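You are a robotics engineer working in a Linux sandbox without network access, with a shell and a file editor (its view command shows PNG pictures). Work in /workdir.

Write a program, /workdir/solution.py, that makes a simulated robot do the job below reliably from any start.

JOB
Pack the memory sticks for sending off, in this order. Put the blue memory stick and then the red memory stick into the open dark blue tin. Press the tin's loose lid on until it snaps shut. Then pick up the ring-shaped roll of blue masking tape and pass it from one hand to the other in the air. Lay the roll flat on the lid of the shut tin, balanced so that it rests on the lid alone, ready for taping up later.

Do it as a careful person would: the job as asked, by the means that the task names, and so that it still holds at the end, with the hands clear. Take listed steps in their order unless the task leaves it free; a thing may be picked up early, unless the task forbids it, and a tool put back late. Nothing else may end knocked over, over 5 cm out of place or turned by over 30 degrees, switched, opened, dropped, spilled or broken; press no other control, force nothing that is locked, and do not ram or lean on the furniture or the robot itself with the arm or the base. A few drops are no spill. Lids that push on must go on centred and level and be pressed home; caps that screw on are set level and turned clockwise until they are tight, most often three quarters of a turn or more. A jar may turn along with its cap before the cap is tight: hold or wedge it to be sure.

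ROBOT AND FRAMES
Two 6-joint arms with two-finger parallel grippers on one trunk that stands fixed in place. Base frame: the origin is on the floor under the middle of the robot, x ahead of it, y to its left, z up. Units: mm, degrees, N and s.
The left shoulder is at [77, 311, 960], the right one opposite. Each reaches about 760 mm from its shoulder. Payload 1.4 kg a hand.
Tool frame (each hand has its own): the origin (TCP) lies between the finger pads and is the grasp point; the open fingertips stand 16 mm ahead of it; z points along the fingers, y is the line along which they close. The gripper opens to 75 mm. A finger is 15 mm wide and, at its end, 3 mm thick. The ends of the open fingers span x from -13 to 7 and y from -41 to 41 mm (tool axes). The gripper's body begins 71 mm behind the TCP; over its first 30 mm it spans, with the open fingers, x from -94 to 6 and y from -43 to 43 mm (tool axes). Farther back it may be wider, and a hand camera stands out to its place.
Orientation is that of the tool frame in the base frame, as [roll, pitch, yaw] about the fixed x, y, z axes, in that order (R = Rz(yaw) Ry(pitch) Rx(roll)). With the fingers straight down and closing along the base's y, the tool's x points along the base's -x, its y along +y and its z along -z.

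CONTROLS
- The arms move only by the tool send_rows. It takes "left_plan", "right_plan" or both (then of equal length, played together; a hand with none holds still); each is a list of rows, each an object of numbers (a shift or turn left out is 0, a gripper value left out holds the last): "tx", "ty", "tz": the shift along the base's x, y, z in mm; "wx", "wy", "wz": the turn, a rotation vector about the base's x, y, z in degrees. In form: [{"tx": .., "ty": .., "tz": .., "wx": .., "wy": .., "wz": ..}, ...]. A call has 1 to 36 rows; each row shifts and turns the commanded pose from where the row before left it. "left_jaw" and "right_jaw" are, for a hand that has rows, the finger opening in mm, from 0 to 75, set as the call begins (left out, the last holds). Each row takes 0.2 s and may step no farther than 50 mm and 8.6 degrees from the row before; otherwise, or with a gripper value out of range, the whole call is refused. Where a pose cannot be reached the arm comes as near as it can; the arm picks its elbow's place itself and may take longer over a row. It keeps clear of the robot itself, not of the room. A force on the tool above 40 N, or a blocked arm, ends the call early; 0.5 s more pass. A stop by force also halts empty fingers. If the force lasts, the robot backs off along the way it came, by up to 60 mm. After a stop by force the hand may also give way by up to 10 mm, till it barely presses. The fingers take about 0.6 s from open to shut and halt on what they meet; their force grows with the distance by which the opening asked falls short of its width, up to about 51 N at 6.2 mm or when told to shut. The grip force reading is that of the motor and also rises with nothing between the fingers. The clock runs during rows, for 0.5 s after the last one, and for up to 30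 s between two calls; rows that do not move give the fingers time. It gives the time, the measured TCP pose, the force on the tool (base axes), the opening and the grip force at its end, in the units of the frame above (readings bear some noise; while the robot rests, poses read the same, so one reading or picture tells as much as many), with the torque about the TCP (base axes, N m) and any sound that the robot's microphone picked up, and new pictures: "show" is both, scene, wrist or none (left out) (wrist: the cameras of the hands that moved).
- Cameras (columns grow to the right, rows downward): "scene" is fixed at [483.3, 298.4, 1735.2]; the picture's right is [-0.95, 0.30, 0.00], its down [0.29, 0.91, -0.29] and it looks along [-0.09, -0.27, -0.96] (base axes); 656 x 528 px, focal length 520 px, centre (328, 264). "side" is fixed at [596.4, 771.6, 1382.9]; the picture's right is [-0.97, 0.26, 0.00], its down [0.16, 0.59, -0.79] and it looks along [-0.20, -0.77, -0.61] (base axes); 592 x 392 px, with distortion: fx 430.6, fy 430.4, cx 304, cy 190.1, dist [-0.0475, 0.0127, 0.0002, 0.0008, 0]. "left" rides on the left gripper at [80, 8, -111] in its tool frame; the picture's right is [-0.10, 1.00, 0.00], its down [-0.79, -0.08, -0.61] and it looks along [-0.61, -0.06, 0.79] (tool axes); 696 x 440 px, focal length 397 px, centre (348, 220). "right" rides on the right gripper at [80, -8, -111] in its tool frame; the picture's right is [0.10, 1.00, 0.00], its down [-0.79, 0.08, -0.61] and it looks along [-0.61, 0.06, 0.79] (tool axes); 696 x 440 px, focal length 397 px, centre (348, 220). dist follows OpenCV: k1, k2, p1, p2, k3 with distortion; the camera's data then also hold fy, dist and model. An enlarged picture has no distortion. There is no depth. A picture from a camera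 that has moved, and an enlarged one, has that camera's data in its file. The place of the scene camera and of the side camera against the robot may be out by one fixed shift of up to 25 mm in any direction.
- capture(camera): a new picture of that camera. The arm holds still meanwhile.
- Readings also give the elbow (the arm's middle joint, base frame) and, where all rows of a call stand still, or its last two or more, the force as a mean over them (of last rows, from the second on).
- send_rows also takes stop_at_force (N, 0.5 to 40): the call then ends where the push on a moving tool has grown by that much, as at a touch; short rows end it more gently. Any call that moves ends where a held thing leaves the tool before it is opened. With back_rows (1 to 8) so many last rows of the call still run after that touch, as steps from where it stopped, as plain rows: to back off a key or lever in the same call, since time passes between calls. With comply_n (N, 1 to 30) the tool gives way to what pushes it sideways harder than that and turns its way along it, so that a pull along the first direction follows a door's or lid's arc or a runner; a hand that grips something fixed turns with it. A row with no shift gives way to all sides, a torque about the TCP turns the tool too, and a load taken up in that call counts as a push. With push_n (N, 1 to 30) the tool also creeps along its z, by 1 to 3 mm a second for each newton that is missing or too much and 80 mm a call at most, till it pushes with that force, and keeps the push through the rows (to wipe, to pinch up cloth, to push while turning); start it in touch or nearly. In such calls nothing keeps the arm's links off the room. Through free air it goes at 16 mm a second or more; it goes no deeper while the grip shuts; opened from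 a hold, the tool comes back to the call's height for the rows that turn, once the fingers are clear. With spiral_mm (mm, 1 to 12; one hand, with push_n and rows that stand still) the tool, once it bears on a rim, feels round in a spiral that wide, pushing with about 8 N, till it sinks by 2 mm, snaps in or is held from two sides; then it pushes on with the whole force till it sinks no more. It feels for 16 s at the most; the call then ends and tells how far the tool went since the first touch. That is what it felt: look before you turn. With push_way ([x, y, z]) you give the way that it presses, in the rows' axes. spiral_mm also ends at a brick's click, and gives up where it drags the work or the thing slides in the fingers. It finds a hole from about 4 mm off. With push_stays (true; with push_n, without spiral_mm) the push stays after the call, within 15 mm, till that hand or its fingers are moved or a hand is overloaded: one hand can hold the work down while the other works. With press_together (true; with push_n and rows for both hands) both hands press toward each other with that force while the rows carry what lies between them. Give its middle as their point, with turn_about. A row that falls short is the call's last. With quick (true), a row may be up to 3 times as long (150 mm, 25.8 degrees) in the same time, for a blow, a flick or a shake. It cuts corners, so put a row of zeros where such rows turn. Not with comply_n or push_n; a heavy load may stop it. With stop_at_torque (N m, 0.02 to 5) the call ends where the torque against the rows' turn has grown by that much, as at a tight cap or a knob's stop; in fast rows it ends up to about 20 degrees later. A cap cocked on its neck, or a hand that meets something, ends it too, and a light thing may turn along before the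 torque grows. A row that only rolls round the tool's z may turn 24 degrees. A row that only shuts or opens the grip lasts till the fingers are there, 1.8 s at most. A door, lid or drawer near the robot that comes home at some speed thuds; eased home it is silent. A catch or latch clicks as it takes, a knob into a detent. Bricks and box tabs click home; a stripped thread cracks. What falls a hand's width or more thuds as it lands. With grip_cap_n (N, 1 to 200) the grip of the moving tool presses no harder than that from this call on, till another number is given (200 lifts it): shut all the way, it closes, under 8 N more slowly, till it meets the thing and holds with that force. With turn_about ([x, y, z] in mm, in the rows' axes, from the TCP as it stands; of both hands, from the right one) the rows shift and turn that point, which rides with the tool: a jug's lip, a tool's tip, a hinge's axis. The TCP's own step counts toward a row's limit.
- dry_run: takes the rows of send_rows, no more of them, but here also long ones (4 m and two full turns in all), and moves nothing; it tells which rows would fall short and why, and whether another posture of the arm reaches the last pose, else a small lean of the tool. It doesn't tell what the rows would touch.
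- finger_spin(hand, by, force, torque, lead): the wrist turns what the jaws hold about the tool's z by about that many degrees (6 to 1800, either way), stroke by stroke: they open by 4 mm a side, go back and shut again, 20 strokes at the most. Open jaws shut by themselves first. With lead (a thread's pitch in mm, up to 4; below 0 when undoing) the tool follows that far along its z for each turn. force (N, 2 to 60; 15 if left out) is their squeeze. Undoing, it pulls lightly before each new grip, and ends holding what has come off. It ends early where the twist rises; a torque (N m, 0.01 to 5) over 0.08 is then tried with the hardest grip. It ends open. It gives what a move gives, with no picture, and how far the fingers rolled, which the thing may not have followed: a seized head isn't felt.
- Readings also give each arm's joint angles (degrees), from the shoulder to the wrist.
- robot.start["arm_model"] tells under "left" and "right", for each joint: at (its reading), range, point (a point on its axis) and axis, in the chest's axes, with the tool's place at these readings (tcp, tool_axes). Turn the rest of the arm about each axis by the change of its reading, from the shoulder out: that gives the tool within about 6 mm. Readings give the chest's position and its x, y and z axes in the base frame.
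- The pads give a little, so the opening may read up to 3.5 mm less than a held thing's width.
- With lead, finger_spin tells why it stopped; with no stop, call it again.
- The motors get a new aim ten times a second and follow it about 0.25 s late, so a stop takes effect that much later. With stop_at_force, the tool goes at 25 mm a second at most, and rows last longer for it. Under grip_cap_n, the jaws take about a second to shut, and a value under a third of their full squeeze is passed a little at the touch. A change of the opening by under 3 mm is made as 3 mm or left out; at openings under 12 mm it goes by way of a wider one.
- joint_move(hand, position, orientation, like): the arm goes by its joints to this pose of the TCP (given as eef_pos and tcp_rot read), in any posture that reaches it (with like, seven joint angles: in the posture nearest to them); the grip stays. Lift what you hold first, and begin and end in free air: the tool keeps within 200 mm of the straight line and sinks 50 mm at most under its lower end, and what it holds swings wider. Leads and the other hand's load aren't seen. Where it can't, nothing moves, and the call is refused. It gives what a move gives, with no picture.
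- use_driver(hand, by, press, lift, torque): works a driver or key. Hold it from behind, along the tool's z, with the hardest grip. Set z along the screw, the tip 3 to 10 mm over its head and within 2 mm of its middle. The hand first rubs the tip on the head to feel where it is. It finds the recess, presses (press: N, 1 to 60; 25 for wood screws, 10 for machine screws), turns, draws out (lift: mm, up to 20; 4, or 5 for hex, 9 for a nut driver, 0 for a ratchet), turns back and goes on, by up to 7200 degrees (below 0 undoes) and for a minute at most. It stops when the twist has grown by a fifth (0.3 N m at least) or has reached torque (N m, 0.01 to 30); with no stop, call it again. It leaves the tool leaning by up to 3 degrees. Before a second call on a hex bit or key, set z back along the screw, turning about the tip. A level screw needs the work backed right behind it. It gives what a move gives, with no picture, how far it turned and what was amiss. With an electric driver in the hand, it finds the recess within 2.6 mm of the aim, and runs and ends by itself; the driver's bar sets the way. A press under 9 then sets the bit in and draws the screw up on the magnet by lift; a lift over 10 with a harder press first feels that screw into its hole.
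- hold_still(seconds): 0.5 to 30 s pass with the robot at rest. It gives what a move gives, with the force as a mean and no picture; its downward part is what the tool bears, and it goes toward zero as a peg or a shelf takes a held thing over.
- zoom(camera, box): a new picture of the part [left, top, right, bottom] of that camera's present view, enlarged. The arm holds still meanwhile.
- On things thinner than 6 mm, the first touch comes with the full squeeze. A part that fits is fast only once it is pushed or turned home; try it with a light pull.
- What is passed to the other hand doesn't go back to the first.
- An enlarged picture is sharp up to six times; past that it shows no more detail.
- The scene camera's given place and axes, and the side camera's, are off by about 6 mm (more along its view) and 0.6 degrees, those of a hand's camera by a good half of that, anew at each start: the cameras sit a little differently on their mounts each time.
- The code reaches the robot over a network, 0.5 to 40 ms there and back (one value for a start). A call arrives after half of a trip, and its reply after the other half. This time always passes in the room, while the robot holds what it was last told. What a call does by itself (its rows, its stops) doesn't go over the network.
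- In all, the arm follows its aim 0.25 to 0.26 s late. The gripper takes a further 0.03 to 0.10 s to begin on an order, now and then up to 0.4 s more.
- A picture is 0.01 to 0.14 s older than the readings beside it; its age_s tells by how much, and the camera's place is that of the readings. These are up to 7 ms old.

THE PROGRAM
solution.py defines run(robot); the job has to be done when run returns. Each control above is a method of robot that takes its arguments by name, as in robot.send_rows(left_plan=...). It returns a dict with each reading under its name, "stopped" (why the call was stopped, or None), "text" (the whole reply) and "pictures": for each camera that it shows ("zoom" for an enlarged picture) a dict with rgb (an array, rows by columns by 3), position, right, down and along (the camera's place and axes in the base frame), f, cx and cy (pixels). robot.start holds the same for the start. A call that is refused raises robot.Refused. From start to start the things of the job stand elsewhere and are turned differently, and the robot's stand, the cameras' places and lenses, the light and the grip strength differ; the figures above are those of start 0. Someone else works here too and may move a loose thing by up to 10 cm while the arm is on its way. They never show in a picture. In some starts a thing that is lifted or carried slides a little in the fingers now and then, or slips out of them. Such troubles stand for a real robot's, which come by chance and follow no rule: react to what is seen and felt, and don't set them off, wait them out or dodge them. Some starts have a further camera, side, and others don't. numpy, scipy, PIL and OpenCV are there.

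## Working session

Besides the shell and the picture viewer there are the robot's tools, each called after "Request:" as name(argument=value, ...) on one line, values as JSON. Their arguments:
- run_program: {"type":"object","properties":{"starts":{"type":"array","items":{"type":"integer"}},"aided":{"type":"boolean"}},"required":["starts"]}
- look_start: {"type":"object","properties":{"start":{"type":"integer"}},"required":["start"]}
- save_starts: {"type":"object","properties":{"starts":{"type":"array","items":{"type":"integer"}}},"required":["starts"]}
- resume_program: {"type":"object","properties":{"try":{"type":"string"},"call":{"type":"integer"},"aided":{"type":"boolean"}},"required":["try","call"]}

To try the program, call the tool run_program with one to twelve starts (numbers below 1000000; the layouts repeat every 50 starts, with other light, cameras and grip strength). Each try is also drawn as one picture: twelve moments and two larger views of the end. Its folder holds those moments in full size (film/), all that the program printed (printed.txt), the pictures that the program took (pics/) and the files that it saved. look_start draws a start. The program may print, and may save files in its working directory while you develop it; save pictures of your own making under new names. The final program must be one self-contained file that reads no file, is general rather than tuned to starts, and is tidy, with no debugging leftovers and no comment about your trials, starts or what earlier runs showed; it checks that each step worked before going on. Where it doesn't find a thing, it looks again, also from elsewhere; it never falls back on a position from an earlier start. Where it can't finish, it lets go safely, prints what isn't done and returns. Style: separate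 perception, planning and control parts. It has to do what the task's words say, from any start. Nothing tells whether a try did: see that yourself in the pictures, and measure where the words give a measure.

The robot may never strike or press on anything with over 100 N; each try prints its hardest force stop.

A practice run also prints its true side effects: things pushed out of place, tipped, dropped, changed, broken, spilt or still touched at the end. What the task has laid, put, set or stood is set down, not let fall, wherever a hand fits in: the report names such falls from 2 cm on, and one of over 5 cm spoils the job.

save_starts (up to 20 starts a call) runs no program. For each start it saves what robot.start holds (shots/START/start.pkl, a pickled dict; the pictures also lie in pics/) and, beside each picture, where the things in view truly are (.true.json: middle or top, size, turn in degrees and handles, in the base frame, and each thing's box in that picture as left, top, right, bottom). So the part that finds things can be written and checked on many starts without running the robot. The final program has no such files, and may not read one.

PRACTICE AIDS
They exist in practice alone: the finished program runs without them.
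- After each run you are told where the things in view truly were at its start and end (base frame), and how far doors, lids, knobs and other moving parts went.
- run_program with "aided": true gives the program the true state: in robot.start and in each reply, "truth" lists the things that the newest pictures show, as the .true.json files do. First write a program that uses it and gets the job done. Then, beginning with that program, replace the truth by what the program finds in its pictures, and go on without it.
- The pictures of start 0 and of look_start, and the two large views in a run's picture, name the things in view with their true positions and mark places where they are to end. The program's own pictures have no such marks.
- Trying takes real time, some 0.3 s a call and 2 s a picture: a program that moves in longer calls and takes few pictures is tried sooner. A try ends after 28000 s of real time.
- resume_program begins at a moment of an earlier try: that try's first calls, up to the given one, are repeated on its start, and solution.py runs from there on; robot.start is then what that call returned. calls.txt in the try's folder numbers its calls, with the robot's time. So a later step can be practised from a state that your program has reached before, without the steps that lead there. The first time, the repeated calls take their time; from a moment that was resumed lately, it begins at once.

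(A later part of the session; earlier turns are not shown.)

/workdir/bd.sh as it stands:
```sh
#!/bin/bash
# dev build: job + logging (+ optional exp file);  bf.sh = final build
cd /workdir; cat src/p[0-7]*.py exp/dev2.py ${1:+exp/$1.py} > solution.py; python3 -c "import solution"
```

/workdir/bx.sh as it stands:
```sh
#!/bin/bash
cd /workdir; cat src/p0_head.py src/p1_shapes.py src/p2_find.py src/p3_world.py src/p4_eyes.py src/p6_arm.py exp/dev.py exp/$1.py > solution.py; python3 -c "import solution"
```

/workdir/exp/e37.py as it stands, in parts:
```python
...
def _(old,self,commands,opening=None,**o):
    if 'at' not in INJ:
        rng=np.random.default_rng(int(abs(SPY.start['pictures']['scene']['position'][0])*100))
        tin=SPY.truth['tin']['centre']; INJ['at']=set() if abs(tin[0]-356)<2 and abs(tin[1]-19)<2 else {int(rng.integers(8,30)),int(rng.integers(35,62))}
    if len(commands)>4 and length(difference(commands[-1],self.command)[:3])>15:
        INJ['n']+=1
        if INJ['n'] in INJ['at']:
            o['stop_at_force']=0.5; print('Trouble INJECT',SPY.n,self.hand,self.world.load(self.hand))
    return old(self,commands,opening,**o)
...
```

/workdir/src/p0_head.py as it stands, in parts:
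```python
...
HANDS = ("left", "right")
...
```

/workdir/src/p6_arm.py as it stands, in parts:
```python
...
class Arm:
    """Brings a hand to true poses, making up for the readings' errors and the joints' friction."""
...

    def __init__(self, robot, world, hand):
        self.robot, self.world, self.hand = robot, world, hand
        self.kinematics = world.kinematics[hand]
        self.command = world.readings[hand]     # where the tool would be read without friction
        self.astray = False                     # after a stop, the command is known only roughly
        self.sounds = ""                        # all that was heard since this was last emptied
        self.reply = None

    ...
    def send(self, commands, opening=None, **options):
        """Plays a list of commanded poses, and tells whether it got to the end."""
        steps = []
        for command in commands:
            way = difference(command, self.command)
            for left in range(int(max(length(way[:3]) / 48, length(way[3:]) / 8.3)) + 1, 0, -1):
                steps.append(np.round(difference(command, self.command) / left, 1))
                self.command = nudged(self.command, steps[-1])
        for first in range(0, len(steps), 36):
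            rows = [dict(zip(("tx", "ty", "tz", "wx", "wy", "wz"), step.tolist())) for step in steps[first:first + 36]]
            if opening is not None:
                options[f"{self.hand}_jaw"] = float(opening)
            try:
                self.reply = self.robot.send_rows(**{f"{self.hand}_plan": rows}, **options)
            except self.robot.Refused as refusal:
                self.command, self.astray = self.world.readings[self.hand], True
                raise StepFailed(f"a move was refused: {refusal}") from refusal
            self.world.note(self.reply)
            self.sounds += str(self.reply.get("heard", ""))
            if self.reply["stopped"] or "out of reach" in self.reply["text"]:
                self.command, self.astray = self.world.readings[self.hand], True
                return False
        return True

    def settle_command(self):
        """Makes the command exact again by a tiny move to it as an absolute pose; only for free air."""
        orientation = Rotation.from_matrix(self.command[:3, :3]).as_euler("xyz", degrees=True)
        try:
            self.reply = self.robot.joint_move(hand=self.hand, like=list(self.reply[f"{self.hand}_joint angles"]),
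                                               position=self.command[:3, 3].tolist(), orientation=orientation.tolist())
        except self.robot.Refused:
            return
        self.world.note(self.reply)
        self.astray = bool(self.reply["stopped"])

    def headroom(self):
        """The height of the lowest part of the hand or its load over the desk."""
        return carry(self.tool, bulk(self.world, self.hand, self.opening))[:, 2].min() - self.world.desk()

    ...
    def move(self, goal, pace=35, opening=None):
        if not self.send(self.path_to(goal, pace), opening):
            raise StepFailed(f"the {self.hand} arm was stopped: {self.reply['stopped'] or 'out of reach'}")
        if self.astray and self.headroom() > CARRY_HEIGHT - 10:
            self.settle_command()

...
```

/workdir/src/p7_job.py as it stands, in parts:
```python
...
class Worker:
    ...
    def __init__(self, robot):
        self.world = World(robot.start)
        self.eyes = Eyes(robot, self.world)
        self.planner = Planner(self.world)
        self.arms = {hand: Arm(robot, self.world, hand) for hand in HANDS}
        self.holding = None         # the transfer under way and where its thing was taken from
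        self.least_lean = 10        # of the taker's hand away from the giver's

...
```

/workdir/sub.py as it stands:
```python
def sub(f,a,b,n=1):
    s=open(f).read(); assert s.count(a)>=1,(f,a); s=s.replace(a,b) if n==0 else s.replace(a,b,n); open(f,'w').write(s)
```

Request:
run_program(starts=[1], aided=true)

```text
start 1: the program ran to its end; ended at 18 s after 33 calls; force stops 0; side effects: none; picture: runs/036_start1/film.png
truly, at the start (base frame, mm): memory stick middle [550.0, 98.0, 754.0], turned 0.0 degrees; tin middle [584.0, -80.0, 758.0], turned -105.0 degrees; memory stick middle [560.0, -262.0, 754.0], turned 0.0 degrees; masking tape middle [455.0, 167.0, 762.0], turned -76.0 degrees; tin lid middle [560.0, -180.0, 751.0], turned 0.0 degrees
truly, at the end (base frame, mm): memory stick middle [550.0, 98.0, 754.0], turned 0.0 degrees; tin middle [584.0, -80.0, 758.0], turned -105.0 degrees; memory stick middle [560.0, -262.0, 754.0], turned 0.0 degrees; masking tape middle [455.0, 167.0, 762.0], turned -76.0 degrees; tin lid middle [560.0, -180.0, 751.0], turned 0.0 degrees; patch lead plug middle [735.0, 0.0, 756.0], turned -112.0 degrees; memory card middle [720.0, 399.0, 772.0], turned -90.0 degrees; memory card middle [720.0, 433.0, 772.0], turned -90.0 degrees; memory card middle [720.0, 467.0, 772.0], turned -90.0 degrees; card rack middle [720.0, 450.0, 759.0], turned -90.0 degrees; recorder power switch middle [752.0, 322.0, 792.0], slid to 0.0 (shut 0.0, open 8.0); field recorder record key middle [750.0, 278.0, 790.0], slid to -0.0 (shut 0.0, open 2.0); memory card middle [720.0, 501.0, 772.0], turned -90.0 degrees; field recorder stop key middle [750.0, 246.0, 790.0], slid to -0.0 (shut 0.0, open 2.0);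 microfibre cloth middle [836.0, -284.0, 753.0], its own corners [[666.0, -450.0, 753.0], [990.0, -452.0, 753.0], [998.0, -129.0, 754.0], [675.0, -127.0, 753.0]], 100% lying open
truly, parts that move: field recorder record key slides from 0 (shut) to 2 (open) mm: -0 at the start, -0 to -0 on the way, -0 at the end; recorder power switch slides from 0 (shut) to 8 (open) mm: 0 at the start, 0 to 0 on the way, 0 at the end; field recorder stop key slides from 0 (shut) to 2 (open) mm: -0 at the start, -0 to -0 on the way, -0 at the end; recorder level wheel turns from 0 (shut) to 270 (open) degrees: 135 at the start, 135 to 135 on the way, 135 at the end
Trouble tracked cmd-read [-1.7 -0.1 -5.1] ['335.0', '700.0', '216.0']
Trouble left moved cmd-read [-1.5 -0.2 -5. ] ['335.0', '700.0', '216.0']
Trouble stopped in row 1 (left hand): 
Trouble left stopped cmd-read [-1.6  0.1 -5.3] ['336.0', '704.0', '219.0']
Trouble right jm cmd-read [-2.1 -0.6 -2.4] ['334.0', '700.0', '216.0']
Trouble left jm cmd-read [-1.9 -0.7 -2.4] ['334.0', '700.0', '216.0']
Trouble right jm cmd-read [-1.9  0.1 -2.8] ['334.0', '700.0', '216.0']
Trouble True
Trouble left short cmd-read [-1.2 -0.1 -2.4] ['334.0', '700.0', '216.0']
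END calls 12 clock 18.1 real 26
```

```bash
cd /workdir && cat > /tmp/ed.py <<'E'
from sub import sub
sub('src/p6_arm.py','def __init__(self, robot, world, hand):','def __init__(self, robot, world, hand, astray):')
sub('src/p6_arm.py','''        self.astray = False                     # after a stop, the command is known only roughly
''','''        self.astray = astray                    # the hands whose command is known only roughly; shared by the arms
''')
sub('src/p6_arm.py','''                self.command, self.astray = self.world.readings[self.hand], True
                raise StepFailed''','''                self.lose_command()
                raise StepFailed''')
sub('src/p6_arm.py','''                self.command, self.astray = self.world.readings[self.hand], True
                return False
        return True
''','''                self.lose_command()
                return False
        return True

    def lose_command(self):
        """A stop shifts the commands of both arms by some millimetres."""
        self.command = self.world.readings[self.hand]
        self.astray.update(HANDS)
''')
sub('src/p6_arm.py','''        self.astray = bool(self.reply["stopped"])
''','''        self.astray.discard(self.hand)
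        if self.reply["stopped"]:
            self.lose_command()
''')
sub('src/p6_arm.py','if self.astray and self.headroom()','if self.hand in self.astray and self.headroom()')
sub('src/p7_job.py','''        self.arms = {hand: Arm(robot, self.world, hand) for hand in HANDS}
''','''        astray = set()
        self.arms = {hand: Arm(robot, self.world, hand, astray) for hand in HANDS}
''')
E
PYTHONPATH=. python3 /tmp/ed.py && sed -i 's/abs(tin\[0\]-356)<2 and abs(tin\[1\]-19)<2/False/; s/int(rng.integers(8,30)),int(rng.integers(35,62))/int(rng.integers(8,40)),int(rng.integers(45,75))/' exp/e37.py && ./bd.sh e37 && awk 'length>120' src/*.py; cat src/p6_arm.py | sed -n 1,115p
```

```text
# ======================================================================================
# Control: one arm
# ======================================================================================

class Arm:
    """Brings a hand to true poses, making up for the readings' errors and the joints' friction."""

    FRICTION = np.array([0.21, 0.7, 0.35, 0.27, 0.3, 0.27])     # degrees by which a joint trails
    STIFFNESS = np.radians([80, 80, 80, 10, 10, 10])            # N m for each degree

    def __init__(self, robot, world, hand, astray):
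        self.robot, self.world, self.hand = robot, world, hand
        self.kinematics = world.kinematics[hand]
        self.command = world.readings[hand]     # where the tool would be read without friction
        self.astray = astray                    # the hands whose command is known only roughly; shared by the arms
        self.sounds = ""                        # all that was heard since this was last emptied
        self.reply = None

    @property
    def tool(self):
        return self.world.tool(self.hand)

    @property
    def opening(self):
        return self.world.openings[self.hand]

    def send(self, commands, opening=None, **options):
        """Plays a list of commanded poses, and tells whether it got to the end."""
        steps = []
        for command in commands:
            way = difference(command, self.command)
            for left in range(int(max(length(way[:3]) / 48, length(way[3:]) / 8.3)) + 1, 0, -1):
                steps.append(np.round(difference(command, self.command) / left, 1))
                self.command = nudged(self.command, steps[-1])
        for first in range(0, len(steps), 36):
            rows = [dict(zip(("tx", "ty", "tz", "wx", "wy", "wz"), step.tolist())) for step in steps[first:first + 36]]
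            if opening is not None:
                options[f"{self.hand}_jaw"] = float(opening)
            try:
                self.reply = self.robot.send_rows(**{f"{self.hand}_plan": rows}, **options)
            except self.robot.Refused as refusal:
                self.lose_command()
                raise StepFailed(f"a move was refused: {refusal}") from refusal
            self.world.note(self.reply)
            self.sounds += str(self.reply.get("heard", ""))
            if self.reply["stopped"] or "out of reach" in self.reply["text"]:
                self.lose_command()
                return False
        return True

    def lose_command(self):
        """A stop shifts the commands of both arms by some millimetres."""
        self.command = self.world.readings[self.hand]
        self.astray.update(HANDS)

    def settle_command(self):
        """Makes the command exact again by a tiny move to it as an absolute pose; only for free air."""
        orientation = Rotation.from_matrix(self.command[:3, :3]).as_euler("xyz", degrees=True)
        try:
            self.reply = self.robot.joint_move(hand=self.hand, like=list(self.reply[f"{self.hand}_joint angles"]),
                                               position=self.command[:3, 3].tolist(), orientation=orientation.tolist())
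        except self.robot.Refused:
            return
        self.world.note(self.reply)
        self.astray.discard(self.hand)
        if self.reply["stopped"]:
            self.lose_command()

    def headroom(self):
        """The height of the lowest part of the hand or its load over the desk."""
        return carry(self.tool, bulk(self.world, self.hand, self.opening))[:, 2].min() - self.world.desk()

    def joints_for(self, goal):
        joints = self.world.joints_for(self.hand, goal)
        if joints is None or self.kinematics.room(joints) < 0:
            raise StepFailed(f"the {self.hand} arm cannot reach {np.round(goal[:3, 3])}")
        return joints

    def path_to(self, goal, pace):
        """Commands that lead the joints evenly to a true pose, each ahead by its friction."""
        now, forward = self.world.joints[self.hand], self.kinematics.forward
        way = self.joints_for(goal) - now
        lead = np.sign(way) * self.FRICTION * (np.abs(way) > 0.25 * self.FRICTION)
        samples = [forward(now + part * way) for part in np.linspace(0, 1, 11)]
        steps = np.array([difference(after, before) for before, after in zip(samples, samples[1:])])
        count = 15 * max(np.linalg.norm(steps[:, :3], axis=1).max() / pace,
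                         np.linalg.norm(steps[:, 3:], axis=1).max() / 8)
        parts = np.linspace(0, 1, int(count) + 3)
        parts = parts * parts * (3 - 2 * parts)
        points, errors = bulk(self.world, self.hand, self.opening), self.world.joint_errors(self.hand)
        lowest = np.array([carry(forward(now + errors + part * way), points)[:, 2].min() for part in parts])
        commands = []
        for part, dip in zip(parts, (1 - parts) * lowest[0] + parts * lowest[-1] - lowest):
            command = forward(now + lead + part * way)
            lifted = raised(command, max(dip, 0))
            commands.append(lifted if self.kinematics.slack(lifted) > 0 else command)
        return commands

    def move(self, goal, pace=35, opening=None):
        if not self.send(self.path_to(goal, pace), opening):
            raise StepFailed(f"the {self.hand} arm was stopped: {self.reply['stopped'] or 'out of reach'}")
        if self.hand in self.astray and self.headroom() > CARRY_HEIGHT - 10:
            self.settle_command()

    def push_down(self, force):
        """Winds the joints up so that the fingertips, which must be in touch, push straight down."""
        joints, forward = self.world.joints[self.hand], self.kinematics.forward
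        true = joints + self.world.joint_errors(self.hand)
        rises = np.array([(forward(true + 0.1 * unit) - forward(true))[2] @ (*TIP, 1) for unit in np.eye(6)])
        lead = -force * rises / np.radians(0.1) / 1000 / self.STIFFNESS
        return self.send([forward(joints + lead + np.clip(lead, -self.FRICTION, self.FRICTION))] * 2)

    def set_jaw(self, opening, **options):
```

Request:
run_program(starts=[7620,2309,2410,2511,2612,2713,2826,2927,3028,3129,3230,3334], aided=true)

```text
start 7620: the program ran to its end; ended at 270 s after 160 calls; force stops 0; side effects: none; picture: runs/037_start7620/film.png
truly, at the start (base frame, mm): memory stick middle [450.0, 148.0, 754.0], turned 0.0 degrees; tin middle [463.0, -35.0, 758.0], turned 54.0 degrees; memory stick middle [460.0, -212.0, 754.0], turned 0.0 degrees; masking tape middle [395.0, 327.0, 762.0], turned -36.0 degrees; tin lid middle [460.0, -130.0, 751.0], turned 0.0 degrees; patch lead plug middle [635.0, 160.0, 756.0], turned 112.0 degrees; patch lead plug middle [635.0, 50.0, 756.0], turned -112.0 degrees; field recorder stop key middle [650.0, 296.0, 790.0], slid to -0.0 (shut 0.0, open 2.0); field recorder record key middle [650.0, 328.0, 790.0], slid to -0.0 (shut 0.0, open 2.0); recorder level wheel middle [670.0, 266.0, 771.0], turned to 135.0 degrees (shut 0.0, open 270.0); patch lead middle [674.0, 107.0, 753.0]; recorder power switch middle [652.0, 372.0, 792.0], slid to 0.0 (shut 0.0, open 8.0); field recorder middle [718.0, 330.0, 769.0], turned -90.0 degrees; memory card middle [620.0, 449.0, 772.0], turned -90.0 degrees; memory card middle [620.0, 483.0, 772.0], turned -90.0 degrees
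truly, at the end (base frame, mm): memory stick middle [459.0, -29.0, 758.0], turned -34.0 degrees; tin middle [468.0, -35.0, 758.0], turned 56.0 degrees; memory stick middle [476.0, -46.0, 758.0], turned -35.0 degrees; masking tape middle [467.0, -38.0, 783.0], turned -16.0 degrees; tin lid middle [468.0, -35.0, 769.0], turned 55.0 degrees; memory card middle [620.0, 449.0, 772.0], turned -90.0 degrees; memory card middle [620.0, 483.0, 772.0], turned -90.0 degrees; memory card middle [620.0, 517.0, 772.0], turned -90.0 degrees; card rack middle [620.0, 500.0, 759.0], turned -90.0 degrees; memory card middle [620.0, 551.0, 772.0], turned -90.0 degrees
truly, parts that move: field recorder stop key slides from 0 (shut) to 2 (open) mm: -0 at the start, -0 to -0 on the way, -0 at the end; field recorder record key slides from 0 (shut) to 2 (open) mm: -0 at the start, -0 to -0 on the way, -0 at the end; recorder level wheel turns from 0 (shut) to 270 (open) degrees: 135 at the start, 135 to 135 on the way, 135 at the end; recorder power switch slides from 0 (shut) to 8 (open) mm: 0 at the start, 0 to 0 on the way, 0 at the end; top pedestal drawer slides from 0 (shut) to 455 (open) mm: 0 at the start, 0 to 0 on the way, 0 at the end; test key slides from 0 (shut) to 2 (open) mm: -0 at the start, -0 to -0 on the way, -0 at the end; tester switch turns from -12 (shut) to 12 (open) degrees: -12 at the start, -12 to -12 on the way, -12 at the end
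Trouble INJECT 17 left None
Trouble: the left arm was stopped: stopped in row 2 (left hand): the force on the tool changed by as much as was asked; the commanded pose now lies onTrouble settle 20 {'right'} [-0.1 -0.3  1.7  0.1 -0.2 -0.1]
Trouble settle 41 set() [-1.4  1.5  0.  -0.1  0.1  0.2]
END calls 160 clock 270.1 real 443

start 2309: the program ran to its end; ended at 320 s after 205 calls; force stops 1, the hardest at 40 N; side effects: none; picture: runs/037_start2309/film.png
truly, at the start (base frame, mm): memory stick middle [500.0, 48.0, 754.0], turned 0.0 degrees; tin middle [391.0, -154.0, 758.0], turned 47.0 degrees; memory stick middle [510.0, -312.0, 754.0], turned 0.0 degrees; masking tape middle [540.0, 186.0, 762.0], turned 102.0 degrees; tin lid middle [510.0, -230.0, 751.0], turned 0.0 degrees; memory card middle [670.0, 417.0, 772.0], turned -90.0 degrees; memory card middle [670.0, 451.0, 772.0], turned -90.0 degrees; memory card middle [670.0, 383.0, 772.0], turned -90.0 degrees; memory card middle [670.0, 349.0, 772.0], turned -90.0 degrees; card rack middle [670.0, 400.0, 759.0], turned -90.0 degrees; solid state drive middle [644.0, 630.0, 808.0], turned -90.0 degrees
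truly, at the end (base frame, mm): memory stick middle [385.0, -146.0, 758.0], turned -43.0 degrees; tin middle [394.0, -151.0, 758.0], turned 47.0 degrees; memory stick middle [399.0, -162.0, 758.0], turned -43.0 degrees; masking tape middle [391.0, -153.0, 783.0], turned 121.0 degrees; tin lid middle [394.0, -151.0, 769.0], turned 46.0 degrees
truly, parts that move: top pedestal drawer slides from 0 (shut) to 455 (open) mm: 0 at the start, 0 to 0 on the way, 0 at the end; field recorder stop key slides from 0 (shut) to 2 (open) mm: -0 at the start, -0 to -0 on the way, -0 at the end; recorder level wheel turns from 0 (shut) to 270 (open) degrees: 135 at the start, 135 to 135 on the way, 135 at the end; field recorder record key slides from 0 (shut) to 2 (open) mm: -0 at the start, -0 to -0 on the way, -0 at the end; recorder power switch slides from 0 (shut) to 8 (open) mm: 0 at the start, 0 to 0 on the way, 0 at the end; middle pedestal drawer slides from 0 (shut) to 455 (open) mm: 0 at the start, 0 to 0 on the way, 0 at the end; erase key slides from 0 (shut) to 2 (open) mm: -0 at the start, -0 to -0 on the way, -0 at the end
Trouble INJECT 73 right lid
Trouble: the right arm was stopped: stopped in row 1 (right hand): the force on the tool changed by as much as was asked; the commanded pose now lies Trouble settle 76 {'left'} [ 0.3  0.4  1.6 -0.2  0.   0. ]
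Trouble settle 135 set() [ 0.1 -0.3  0.4 -0.  -0.1  0. ]
Trouble INJECT 155 left None
Trouble: the left arm was stopped: stopped in row 2 (left hand): the force on the tool changed by as much as was asked; the commanded pose now lies onTrouble settle 158 {'right'} [-0.1 -0.1 -0.1  0.   0.   0. ]
Trouble: the left arm was stopped: stopped in row 16 (left hand): the force on the tool passed its limit at 40 N (the readings are from after the stopTrouble settle 161 {'right'} [-1.8 -7.8  4.5 -2.4 -1.3  0.7]
Trouble settle 163 set() [  13.8 -154.7  -89.1  -25.4   11.8  -11.7]
END calls 205 clock 319.9 real 478

start 2410: the program ran to its end; ended at 225 s after 133 calls; force stops 0; side effects: none; picture: runs/037_start2410/film.png
truly, at the start (base frame, mm): memory stick middle [550.0, 48.0, 754.0], turned 0.0 degrees; tin middle [506.0, -108.0, 758.0], turned -105.0 degrees; memory stick middle [560.0, -312.0, 754.0], turned 0.0 degrees; masking tape middle [599.0, 216.0, 762.0], turned 33.0 degrees; tin lid middle [560.0, -230.0, 751.0], turned 0.0 degrees; patch lead plug middle [735.0, -50.0, 756.0], turned -112.0 degrees
truly, at the end (base frame, mm): memory stick middle [497.0, -102.0, 758.0], turned -15.0 degrees; tin middle [508.0, -105.0, 758.0], turned -105.0 degrees; memory stick middle [518.0, -112.0, 758.0], turned -15.0 degrees; masking tape middle [508.0, -107.0, 783.0], turned 37.0 degrees; tin lid middle [508.0, -105.0, 769.0], turned 75.0 degrees
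truly, parts that move: top pedestal drawer slides from 0 (shut) to 455 (open) mm: 0 at the start, 0 to 0 on the way, 0 at the end; recorder level wheel turns from 0 (shut) to 270 (open) degrees: 135 at the start, 135 to 135 on the way, 135 at the end; field recorder stop key slides from 0 (shut) to 2 (open) mm: -0 at the start, -0 to -0 on the way, -0 at the end; field recorder record key slides from 0 (shut) to 2 (open) mm: -0 at the start, -0 to -0 on the way, -0 at the end; recorder power switch slides from 0 (shut) to 8 (open) mm: 0 at the start, 0 to 0 on the way, 0 at the end
Trouble INJECT 35 right None
Trouble: the right arm was stopped: stopped in row 1 (right hand): the force on the tool changed by as much as was asked; the commanded pose now lies Trouble settle 38 {'left'} [ 0.   0.5 -0.3 -0.1 -0.   0. ]
Trouble settle 98 set() [ 0.5 -1.7 -0.4 -0.  -0.3 -0.2]
END calls 133 clock 225.0 real 345

start 2511: the program ran to its end; ended at 291 s after 172 calls; force stops 0; side effects: none; picture: runs/037_start2511/film.png
truly, at the start (base frame, mm): memory stick middle [500.0, 98.0, 754.0], turned 0.0 degrees; tin middle [489.0, -4.0, 758.0], turned 11.0 degrees; memory stick middle [510.0, -262.0, 754.0], turned 0.0 degrees; masking tape middle [432.0, 243.0, 762.0], turned 64.0 degrees; tin lid middle [510.0, -180.0, 751.0], turned 0.0 degrees
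truly, at the end (base frame, mm): memory stick middle [488.0, 7.0, 758.0], turned -78.0 degrees; tin middle [491.0, -3.0, 758.0], turned 13.0 degrees; memory stick middle [491.0, -18.0, 758.0], turned 105.0 degrees; masking tape middle [488.0, -3.0, 783.0], turned 76.0 degrees; tin lid middle [491.0, -3.0, 769.0], turned 14.0 degrees
truly, parts that move: recorder level wheel turns from 0 (shut) to 270 (open) degrees: 135 at the start, 135 to 135 on the way, 135 at the end; field recorder stop key slides from 0 (shut) to 2 (open) mm: -0 at the start, -0 to -0 on the way, -0 at the end; field recorder record key slides from 0 (shut) to 2 (open) mm: -0 at the start, -0 to -0 on the way, -0 at the end; recorder power switch slides from 0 (shut) to 8 (open) mm: 0 at the start, 0 to 0 on the way, 0 at the end; top pedestal drawer slides from 0 (shut) to 455 (open) mm: 0 at the start, 0 to 0 on the way, 0 at the end; test key slides from 0 (shut) to 2 (open) mm: -0 at the start, -0 to -0 on the way, -0 at the end
Trouble INJECT 51 right None
Trouble: the right arm was stopped: stopped in row 1 (right hand): the force on the tool changed by as much as was asked; the commanded pose now lies Trouble settle 54 {'left'} [0.  0.1 0.  0.  0.  0. ]
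Trouble settle 97 set() [ 0.   0.   0.1 -0.  -0.1  0. ]
Trouble INJECT 114 right None
Trouble settle 117 {'left'} [-0.7  1.   0.8  0.   0.   0. ]
Trouble: the right arm was stopped: stopped in row 2 (right hand): the force on the tool changed by as much as was asked; the commanded pose now lies Trouble settle 121 set() [ 2.3 -1.6  2.  -0.3 -0.8 -0.1]
END calls 172 clock 290.7 real 451

start 2612: the program ran to its end; ended at 319 s after 164 calls; force stops 0; side effects: none; picture: runs/037_start2612/film.png
truly, at the start (base frame, mm): memory stick middle [450.0, 148.0, 754.0], turned 0.0 degrees; tin middle [483.0, 41.0, 758.0], turned -75.0 degrees; memory stick middle [460.0, -212.0, 754.0], turned 0.0 degrees; masking tape middle [526.0, 321.0, 762.0], turned -48.0 degrees; tin lid middle [460.0, -130.0, 751.0], turned 0.0 degrees; patch lead plug middle [635.0, 50.0, 756.0], turned -112.0 degrees; patch lead plug middle [635.0, 160.0, 756.0], turned 112.0 degrees; field recorder stop key middle [650.0, 296.0, 790.0], slid to -0.0 (shut 0.0, open 2.0); field recorder record key middle [650.0, 328.0, 790.0], slid to -0.0 (shut 0.0, open 2.0)
truly, at the end (base frame, mm): memory stick middle [472.0, 38.0, 758.0], turned 16.0 degrees; tin middle [484.0, 42.0, 758.0], turned -75.0 degrees; memory stick middle [494.0, 44.0, 758.0], turned 15.0 degrees; masking tape middle [484.0, 36.0, 783.0], turned -37.0 degrees; tin lid middle [484.0, 42.0, 769.0], turned 105.0 degrees; memory card middle [620.0, 449.0, 772.0], turned -90.0 degrees; memory card middle [620.0, 483.0, 772.0], turned -90.0 degrees; memory card middle [620.0, 517.0, 772.0], turned -90.0 degrees; card rack middle [620.0, 500.0, 759.0], turned -90.0 degrees
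truly, parts that move: field recorder stop key slides from 0 (shut) to 2 (open) mm: -0 at the start, -0 to -0 on the way, -0 at the end; field recorder record key slides from 0 (shut) to 2 (open) mm: -0 at the start, -0 to -0 on the way, -0 at the end; recorder level wheel turns from 0 (shut) to 270 (open) degrees: 135 at the start, 135 to 135 on the way, 135 at the end; top pedestal drawer slides from 0 (shut) to 455 (open) mm: 0 at the start, 0 to 0 on the way, 0 at the end; recorder power switch slides from 0 (shut) to 8 (open) mm: 0 at the start, 0 to 0 on the way, 0 at the end; test key slides from 0 (shut) to 2 (open) mm: -0 at the start, -0 to -0 on the way, -0 at the end
Trouble INJECT 79 left None
Trouble: the left arm was stopped: stopped in row 2 (left hand): the force on the tool changed by as much as was asked; the commanded pose now lies onTrouble settle 82 {'right'} [-0.3  0.4  1.5  0.   0.1  0.1]
Trouble settle 96 set() [-1.9 -0.5 -2.3  0.3  0.2 -0.3]
Trouble INJECT 120 right roll
Trouble: the right arm was stopped: stopped in row 2 (right hand): the force on the tool changed by as much as was asked; the commanded pose now lies Trouble settle 123 {'left'} [-0.2 -1.7  1.2 -0.2  0.4 -0.1]
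Trouble settle 162 set() [-0.6 -0.8  0.   0.   0.  -0.1]
END calls 164 clock 319.2 real 474

start 2713: the program ran to its end; ended at 228 s after 141 calls; force stops 0; side effects: none; picture: runs/037_start2713/film.png
truly, at the start (base frame, mm): memory stick middle [500.0, 48.0, 754.0], turned 0.0 degrees; tin middle [524.0, -139.0, 758.0], turned 2.0 degrees; memory stick middle [510.0, -312.0, 754.0], turned 0.0 degrees; masking tape middle [530.0, 243.0, 762.0], turned -77.0 degrees; tin lid middle [510.0, -230.0, 751.0], turned 0.0 degrees; memory card middle [670.0, 417.0, 772.0], turned -90.0 degrees; memory card middle [670.0, 451.0, 772.0], turned -90.0 degrees; memory card middle [670.0, 383.0, 772.0], turned -90.0 degrees; memory card middle [670.0, 349.0, 772.0], turned -90.0 degrees; card rack middle [670.0, 400.0, 759.0], turned -90.0 degrees; solid state drive middle [644.0, 630.0, 808.0], turned -90.0 degrees
truly, at the end (base frame, mm): memory stick middle [523.0, -155.0, 758.0], turned 91.0 degrees; tin middle [526.0, -139.0, 758.0], turned 1.0 degrees; memory stick middle [530.0, -129.0, 758.0], turned 91.0 degrees; masking tape middle [524.0, -143.0, 783.0], turned -57.0 degrees; tin lid middle [526.0, -139.0, 769.0], turned 1.0 degrees
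truly, parts that move: top pedestal drawer slides from 0 (shut) to 455 (open) mm: 0 at the start, 0 to 0 on the way, 0 at the end; recorder level wheel turns from 0 (shut) to 270 (open) degrees: 135 at the start, 135 to 135 on the way, 135 at the end; field recorder stop key slides from 0 (shut) to 2 (open) mm: -0 at the start, -0 to -0 on the way, -0 at the end; field recorder record key slides from 0 (shut) to 2 (open) mm: -0 at the start, -0 to -0 on the way, -0 at the end; recorder power switch slides from 0 (shut) to 8 (open) mm: 0 at the start, 0 to 0 on the way, 0 at the end; test key slides from 0 (shut) to 2 (open) mm: -0 at the start, -0 to -0 on the way, -0 at the end; middle pedestal drawer slides from 0 (shut) to 455 (open) mm: 0 at the start, 0 to 0 on the way, 0 at the end
Trouble INJECT 58 right None
Trouble: the right arm was stopped: stopped in row 1 (right hand): the force on the tool changed by as much as was asked; the commanded pose now lies Trouble settle 61 {'left'} [-0.1  1.  -0.2 -0.1 -0.   0.1]
Trouble settle 100 set() [-0.1 -0.3  0.9  0.   0.   0. ]
END calls 141 clock 228.4 real 368

start 2826: the program ran to its end; ended at 434 s after 323 calls; force stops 0; side effects: none; picture: runs/037_start2826/film.png
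truly, at the start (base frame, mm): memory stick middle [450.0, 48.0, 754.0], turned 0.0 degrees; tin middle [355.0, -107.0, 758.0], turned -70.0 degrees; memory stick middle [460.0, -312.0, 754.0], turned 0.0 degrees; masking tape middle [362.0, 176.0, 762.0], turned 8.0 degrees; tin lid middle [460.0, -230.0, 751.0], turned 0.0 degrees; memory card middle [620.0, 417.0, 772.0], turned -90.0 degrees; memory card middle [620.0, 383.0, 772.0], turned -90.0 degrees; memory card middle [620.0, 451.0, 772.0], turned -90.0 degrees; memory card middle [620.0, 349.0, 772.0], turned -90.0 degrees; card rack middle [620.0, 400.0, 759.0], turned -90.0 degrees; patch lead plug middle [635.0, -50.0, 756.0], turned -112.0 degrees; recorder power switch middle [652.0, 272.0, 792.0], slid to 0.0 (shut 0.0, open 8.0); field recorder record key middle [650.0, 228.0, 790.0], slid to -0.0 (shut 0.0, open 2.0); drive rack middle [630.0, 630.0, 764.0], turned 0.0 degrees
truly, at the end (base frame, mm): memory stick middle [347.0, -106.0, 758.0], turned 20.0 degrees; tin middle [360.0, -97.0, 758.0], turned -70.0 degrees; memory stick middle [373.0, -94.0, 758.0], turned 20.0 degrees; masking tape middle [359.0, -99.0, 783.0], turned 150.0 degrees; tin lid middle [360.0, -97.0, 769.0], turned 110.0 degrees; memory card middle [620.0, 451.0, 772.0], turned -90.0 degrees; memory card middle [620.0, 417.0, 772.0], turned -90.0 degrees; memory card middle [620.0, 383.0, 772.0], turned -90.0 degrees; card rack middle [620.0, 400.0, 759.0], turned -90.0 degrees; memory card middle [620.0, 349.0, 772.0], turned -90.0 degrees
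truly, parts that move: recorder power switch slides from 0 (shut) to 8 (open) mm: 0 at the start, 0 to 0 on the way, 0 at the end; field recorder record key slides from 0 (shut) to 2 (open) mm: -0 at the start, -0 to -0 on the way, -0 at the end; top pedestal drawer slides from 0 (shut) to 455 (open) mm: 0 at the start, 0 to 0 on the way, 0 at the end; field recorder stop key slides from 0 (shut) to 2 (open) mm: -0 at the start, -0 to -0 on the way, -0 at the end; recorder level wheel turns from 0 (shut) to 270 (open) degrees: 135 at the start, 135 to 135 on the way, 135 at the end; middle pedestal drawer slides from 0 (shut) to 455 (open) mm: 0 at the start, 0 to 0 on the way, 0 at the end; test key slides from 0 (shut) to 2 (open) mm: -0 at the start, -0 to -0 on the way, -0 at the end
Trouble INJECT 59 right None
Trouble: the right arm was stopped: stopped in row 1 (right hand): the force on the tool changed by as much as was asked; the commanded pose now lies Trouble settle 62 {'left'} [ 1.  -0.3  1.7  0.2 -0.3 -0.1]
Trouble INJECT 178 right lid
Trouble: the right arm was stopped: stopped in row 2 (right hand): the force on the tool changed by as much as was asked; the commanded pose now lies Trouble settle 181 {'left'} [ 1.2  0.   0.3  0.1 -0.1 -0.1]
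Trouble settle 285 set() [-0.3 -0.4 -0.5 -0.1  0.   0.1]
END calls 323 clock 433.9 real 724

start 2927: the program ran to its end; ended at 278 s after 154 calls; force stops 0; side effects: none; picture: runs/037_start2927/film.png
truly, at the start (base frame, mm): memory stick middle [500.0, 148.0, 754.0], turned 0.0 degrees; tin middle [507.0, 41.0, 758.0], turned 119.0 degrees; memory stick middle [510.0, -212.0, 754.0], turned 0.0 degrees; masking tape middle [471.0, 339.0, 762.0], turned -117.0 degrees; tin lid middle [510.0, -130.0, 751.0], turned 0.0 degrees; memory card middle [670.0, 551.0, 772.0], turned -90.0 degrees; memory card middle [670.0, 517.0, 772.0], turned -90.0 degrees; memory card middle [670.0, 483.0, 772.0], turned -90.0 degrees; solid state drive middle [644.0, 730.0, 808.0], turned -90.0 degrees; card rack middle [670.0, 500.0, 759.0], turned -90.0 degrees; memory card middle [670.0, 449.0, 772.0], turned -90.0 degrees; patch lead plug middle [685.0, 50.0, 756.0], turned -112.0 degrees; solid state drive middle [680.0, 730.0, 808.0], turned -90.0 degrees
truly, at the end (base frame, mm): memory stick middle [479.0, 39.0, 758.0], turned 10.0 degrees; tin middle [491.0, 38.0, 758.0], turned 99.0 degrees; memory stick middle [504.0, 41.0, 758.0], turned 9.0 degrees; masking tape middle [489.0, 36.0, 783.0], turned -84.0 degrees; tin lid middle [491.0, 38.0, 769.0], turned 99.0 degrees
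truly, parts that move: recorder level wheel turns from 0 (shut) to 270 (open) degrees: 135 at the start, 135 to 135 on the way, 135 at the end; field recorder stop key slides from 0 (shut) to 2 (open) mm: -0 at the start, -0 to -0 on the way, -0 at the end; field recorder record key slides from 0 (shut) to 2 (open) mm: -0 at the start, -0 to -0 on the way, -0 at the end; top pedestal drawer slides from 0 (shut) to 455 (open) mm: 0 at the start, 0 to 0 on the way, 0 at the end; recorder power switch slides from 0 (shut) to 8 (open) mm: 0 at the start, 0 to 0 on the way, 0 at the end; test key slides from 0 (shut) to 2 (open) mm: -0 at the start, -0 to -0 on the way, -0 at the end; tester switch turns from -12 (shut) to 12 (open) degrees: -12 at the start, -12 to -12 on the way, -12 at the end
Trouble: the red stick is not under the hand.
Trouble INJECT 74 right None
Trouble: the right arm was stopped: stopped in row 1 (right hand): the force on the tool changed by as much as was asked; the commanded pose now lies Trouble settle 77 {'left'} [ 1.2 -1.2  1.3  0.1  0.  -0. ]
Trouble settle 80 set() [ 0.9 -1.5  0.3 -0.2 -0.3 -0.2]
END calls 154 clock 278.2 real 416

start 3028: the program ran to its end; ended at 299 s after 170 calls; force stops 0; side effects: none; picture: runs/037_start3028/film.png
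truly, at the start (base frame, mm): memory stick middle [500.0, 48.0, 754.0], turned 0.0 degrees; tin middle [504.0, -89.0, 758.0], turned 28.0 degrees; memory stick middle [510.0, -312.0, 754.0], turned 0.0 degrees; masking tape middle [429.0, 223.0, 762.0], turned 116.0 degrees; tin lid middle [510.0, -230.0, 751.0], turned 0.0 degrees; memory card middle [670.0, 417.0, 772.0], turned -90.0 degrees; memory card middle [670.0, 451.0, 772.0], turned -90.0 degrees; memory card middle [670.0, 383.0, 772.0], turned -90.0 degrees; card rack middle [670.0, 400.0, 759.0], turned -90.0 degrees; memory card middle [670.0, 349.0, 772.0], turned -90.0 degrees; solid state drive middle [644.0, 630.0, 808.0], turned -90.0 degrees; patch lead plug middle [685.0, -50.0, 756.0], turned -112.0 degrees
truly, at the end (base frame, mm): memory stick middle [503.0, -75.0, 758.0], turned -62.0 degrees; tin middle [508.0, -87.0, 758.0], turned 28.0 degrees; memory stick middle [510.0, -99.0, 758.0], turned 118.0 degrees; masking tape middle [506.0, -88.0, 783.0], turned 100.0 degrees; tin lid middle [508.0, -87.0, 769.0], turned 28.0 degrees
truly, parts that move: recorder level wheel turns from 0 (shut) to 270 (open) degrees: 135 at the start, 135 to 135 on the way, 135 at the end; field recorder stop key slides from 0 (shut) to 2 (open) mm: -0 at the start, -0 to -0 on the way, -0 at the end; top pedestal drawer slides from 0 (shut) to 455 (open) mm: 0 at the start, 0 to 0 on the way, 0 at the end; field recorder record key slides from 0 (shut) to 2 (open) mm: -0 at the start, -0 to -0 on the way, -0 at the end; recorder power switch slides from 0 (shut) to 8 (open) mm: 0 at the start, 0 to 0 on the way, 0 at the end; tester switch turns from -12 (shut) to 12 (open) degrees: -12 at the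 start, -12 to -12 on the way, -12 at the end; test key slides from 0 (shut) to 2 (open) mm: -0 at the start, -0 to -0 on the way, -0 at the end
Trouble INJECT 41 right None
Trouble: the right arm was stopped: stopped in row 1 (right hand): the force on the tool changed by as much as was asked; the commanded pose now lies Trouble settle 44 {'left'} [ 0.   0.1 -0.2  0.   0.   0. ]
Trouble settle 91 set() [-0.2 -0.2  0.3  0.4 -0.1  0.5]
Trouble INJECT 117 right roll
Trouble: the right arm was stopped: stopped in row 1 (right hand): the force on the tool changed by as much as was asked; the commanded pose now lies Trouble settle 120 {'left'} [-0.5 -0.4  0.3 -0.3  0.2 -0.1]
Trouble: the right arm was stopped: stopped in row 11 (right hand): the held thing left the tool; the commanded pose is now the measured one.
Trouble: the roll has slipped out of the right hand.
Trouble settle 142 {'left'} [ 0.3 -0.5 -0.2 -0.   0.  -0.1]
END calls 170 clock 298.7 real 462

start 3129: the program ran to its end; ended at 295 s after 168 calls; force stops 0; side effects: none; picture: runs/037_start3129/film.png
truly, at the start (base frame, mm): memory stick middle [450.0, 148.0, 754.0], turned 0.0 degrees; tin middle [398.0, -65.0, 758.0], turned -176.0 degrees; memory stick middle [460.0, -212.0, 754.0], turned 0.0 degrees; masking tape middle [348.0, 156.0, 762.0], turned -100.0 degrees; tin lid middle [460.0, -130.0, 751.0], turned 0.0 degrees; patch lead plug middle [635.0, 160.0, 756.0], turned 112.0 degrees; patch lead plug middle [635.0, 50.0, 756.0], turned -112.0 degrees; field recorder stop key middle [650.0, 296.0, 790.0], slid to -0.0 (shut 0.0, open 2.0); patch lead middle [674.0, 107.0, 753.0]
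truly, at the end (base frame, mm): memory stick middle [396.0, -51.0, 758.0], turned -86.0 degrees; tin middle [399.0, -64.0, 758.0], turned -176.0 degrees; memory stick middle [397.0, -79.0, 758.0], turned 95.0 degrees; masking tape middle [397.0, -62.0, 783.0], turned -140.0 degrees; tin lid middle [399.0, -64.0, 769.0], turned 4.0 degrees
truly, parts that move: field recorder stop key slides from 0 (shut) to 2 (open) mm: -0 at the start, -0 to -0 on the way, -0 at the end; top pedestal drawer slides from 0 (shut) to 455 (open) mm: 0 at the start, 0 to 0 on the way, 0 at the end; recorder level wheel turns from 0 (shut) to 270 (open) degrees: 135 at the start, 135 to 135 on the way, 135 at the end; field recorder record key slides from 0 (shut) to 2 (open) mm: -0 at the start, -0 to -0 on the way, -0 at the end; tester switch turns from -12 (shut) to 12 (open) degrees: -12 at the start, -12 to -12 on the way, -12 at the end; test key slides from 0 (shut) to 2 (open) mm: -0 at the start, -0 to -0 on the way, -0 at the end; recorder power switch slides from 0 (shut) to 8 (open) mm: 0 at the start, 0 to 0 on the way, 0 at the end
Trouble INJECT 41 right None
Trouble: the right arm was stopped: stopped in row 1 (right hand): the force on the tool changed by as much as was asked; the commanded pose now lies Trouble settle 44 {'left'} [ 1.8 -1.2  0.9  0.  -0.2 -0.2]
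Trouble settle 101 set() [-3.2  0.  -2.4  0.2  0.4  0.1]
Trouble INJECT 125 left roll
Trouble: the left arm was stopped: stopped in row 1 (left hand): the force on the tool changed by as much as was asked; the commanded pose now lies onTrouble settle 128 {'right'} [-0.3 -0.4  0.1  0.   0.   0. ]
Trouble settle 166 set() [ 0.   1.   0.4  0.1 -0.1  0.1]
END calls 168 clock 294.5 real 461

start 3230: the program ran to its end; ended at 275 s after 164 calls; force stops 0; side effects: none; picture: runs/037_start3230/film.png
truly, at the start (base frame, mm): memory stick middle [550.0, 48.0, 754.0], turned 0.0 degrees; tin middle [449.0, -150.0, 758.0], turned 46.0 degrees; memory stick middle [560.0, -312.0, 754.0], turned 0.0 degrees; masking tape middle [488.0, 228.0, 762.0], turned 0.0 degrees; tin lid middle [560.0, -230.0, 751.0], turned 0.0 degrees
truly, at the end (base frame, mm): memory stick middle [443.0, -142.0, 758.0], turned -44.0 degrees; tin middle [450.0, -150.0, 758.0], turned 46.0 degrees; memory stick middle [457.0, -160.0, 758.0], turned -44.0 degrees; masking tape middle [450.0, -151.0, 783.0], turned 19.0 degrees; tin lid middle [450.0, -150.0, 769.0], turned 46.0 degrees
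truly, parts that move: top pedestal drawer slides from 0 (shut) to 455 (open) mm: 0 at the start, 0 to 0 on the way, 0 at the end; field recorder stop key slides from 0 (shut) to 2 (open) mm: -0 at the start, -0 to -0 on the way, -0 at the end; recorder level wheel turns from 0 (shut) to 270 (open) degrees: 135 at the start, 135 to 135 on the way, 135 at the end; field recorder record key slides from 0 (shut) to 2 (open) mm: -0 at the start, -0 to -0 on the way, -0 at the end; recorder power switch slides from 0 (shut) to 8 (open) mm: 0 at the start, 0 to 0 on the way, 0 at the end
Trouble INJECT 42 right None
Trouble: the right arm was stopped: stopped in row 1 (right hand): the force on the tool changed by as much as was asked; the commanded pose now lies Trouble settle 45 {'left'} [ 0.8  0.3  2.1 -0.1 -0.3  0.1]
Trouble settle 92 set() [ 0.1 -0.5  0.  -0.2 -0.1  0.1]
Trouble INJECT 103 left roll
Trouble: the left arm was stopped: stopped in row 1 (left hand): the force on the tool changed by as much as was asked; the commanded pose now lies onTrouble settle 106 {'right'} [ 0.2  0.3  1.7 -0.  -0.2 -0. ]
Trouble settle 134 set() [-3.   1.8 -1.8  0.1  0.4 -0.3]
END calls 164 clock 275.3 real 434

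start 3334: the program ran to its end; ended at 316 s after 190 calls; force stops 0; side effects: none; picture: runs/037_start3334/film.png
truly, at the start (base frame, mm): memory stick middle [550.0, 98.0, 754.0], turned 0.0 degrees; tin middle [455.0, -127.0, 758.0], turned 37.0 degrees; memory stick middle [560.0, -262.0, 754.0], turned 0.0 degrees; masking tape middle [537.0, 240.0, 762.0], turned 136.0 degrees; tin lid middle [560.0, -180.0, 751.0], turned 0.0 degrees
truly, at the end (base frame, mm): memory stick middle [449.0, -121.0, 758.0], turned -52.0 degrees; tin middle [457.0, -129.0, 758.0], turned 38.0 degrees; memory stick middle [465.0, -138.0, 758.0], turned -52.0 degrees; masking tape middle [456.0, -131.0, 783.0], turned 160.0 degrees; tin lid middle [457.0, -129.0, 769.0], turned 37.0 degrees
truly, parts that move: top pedestal drawer slides from 0 (shut) to 455 (open) mm: 0 at the start, 0 to 0 on the way, 0 at the end; field recorder stop key slides from 0 (shut) to 2 (open) mm: -0 at the start, -0 to -0 on the way, -0 at the end; recorder level wheel turns from 0 (shut) to 270 (open) degrees: 135 at the start, 135 to 135 on the way, 135 at the end; field recorder record key slides from 0 (shut) to 2 (open) mm: -0 at the start, -0 to -0 on the way, -0 at the end; recorder power switch slides from 0 (shut) to 8 (open) mm: 0 at the start, 0 to 0 on the way, 0 at the end
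Trouble: the red stick is not under the hand.
Trouble INJECT 77 right lid
Trouble: the right arm was stopped: stopped in row 3 (right hand): the force on the tool changed by as much as was asked; the commanded pose now lies Trouble settle 80 {'left'} [ 2.9  1.1  2.1  0.4 -0.8  0. ]
Trouble INJECT 106 right lid
Trouble: the right arm was stopped: stopped in row 1 (right hand): the force on the tool changed by as much as was asked; the commanded pose now lies Trouble settle 109 {'left'} [-0.1  1.1  1.  -0.  -0.1  0.1]
Trouble settle 155 set() [0.  0.2 0.2 0.  0.  0. ]
END calls 190 clock 315.9 real 495
```

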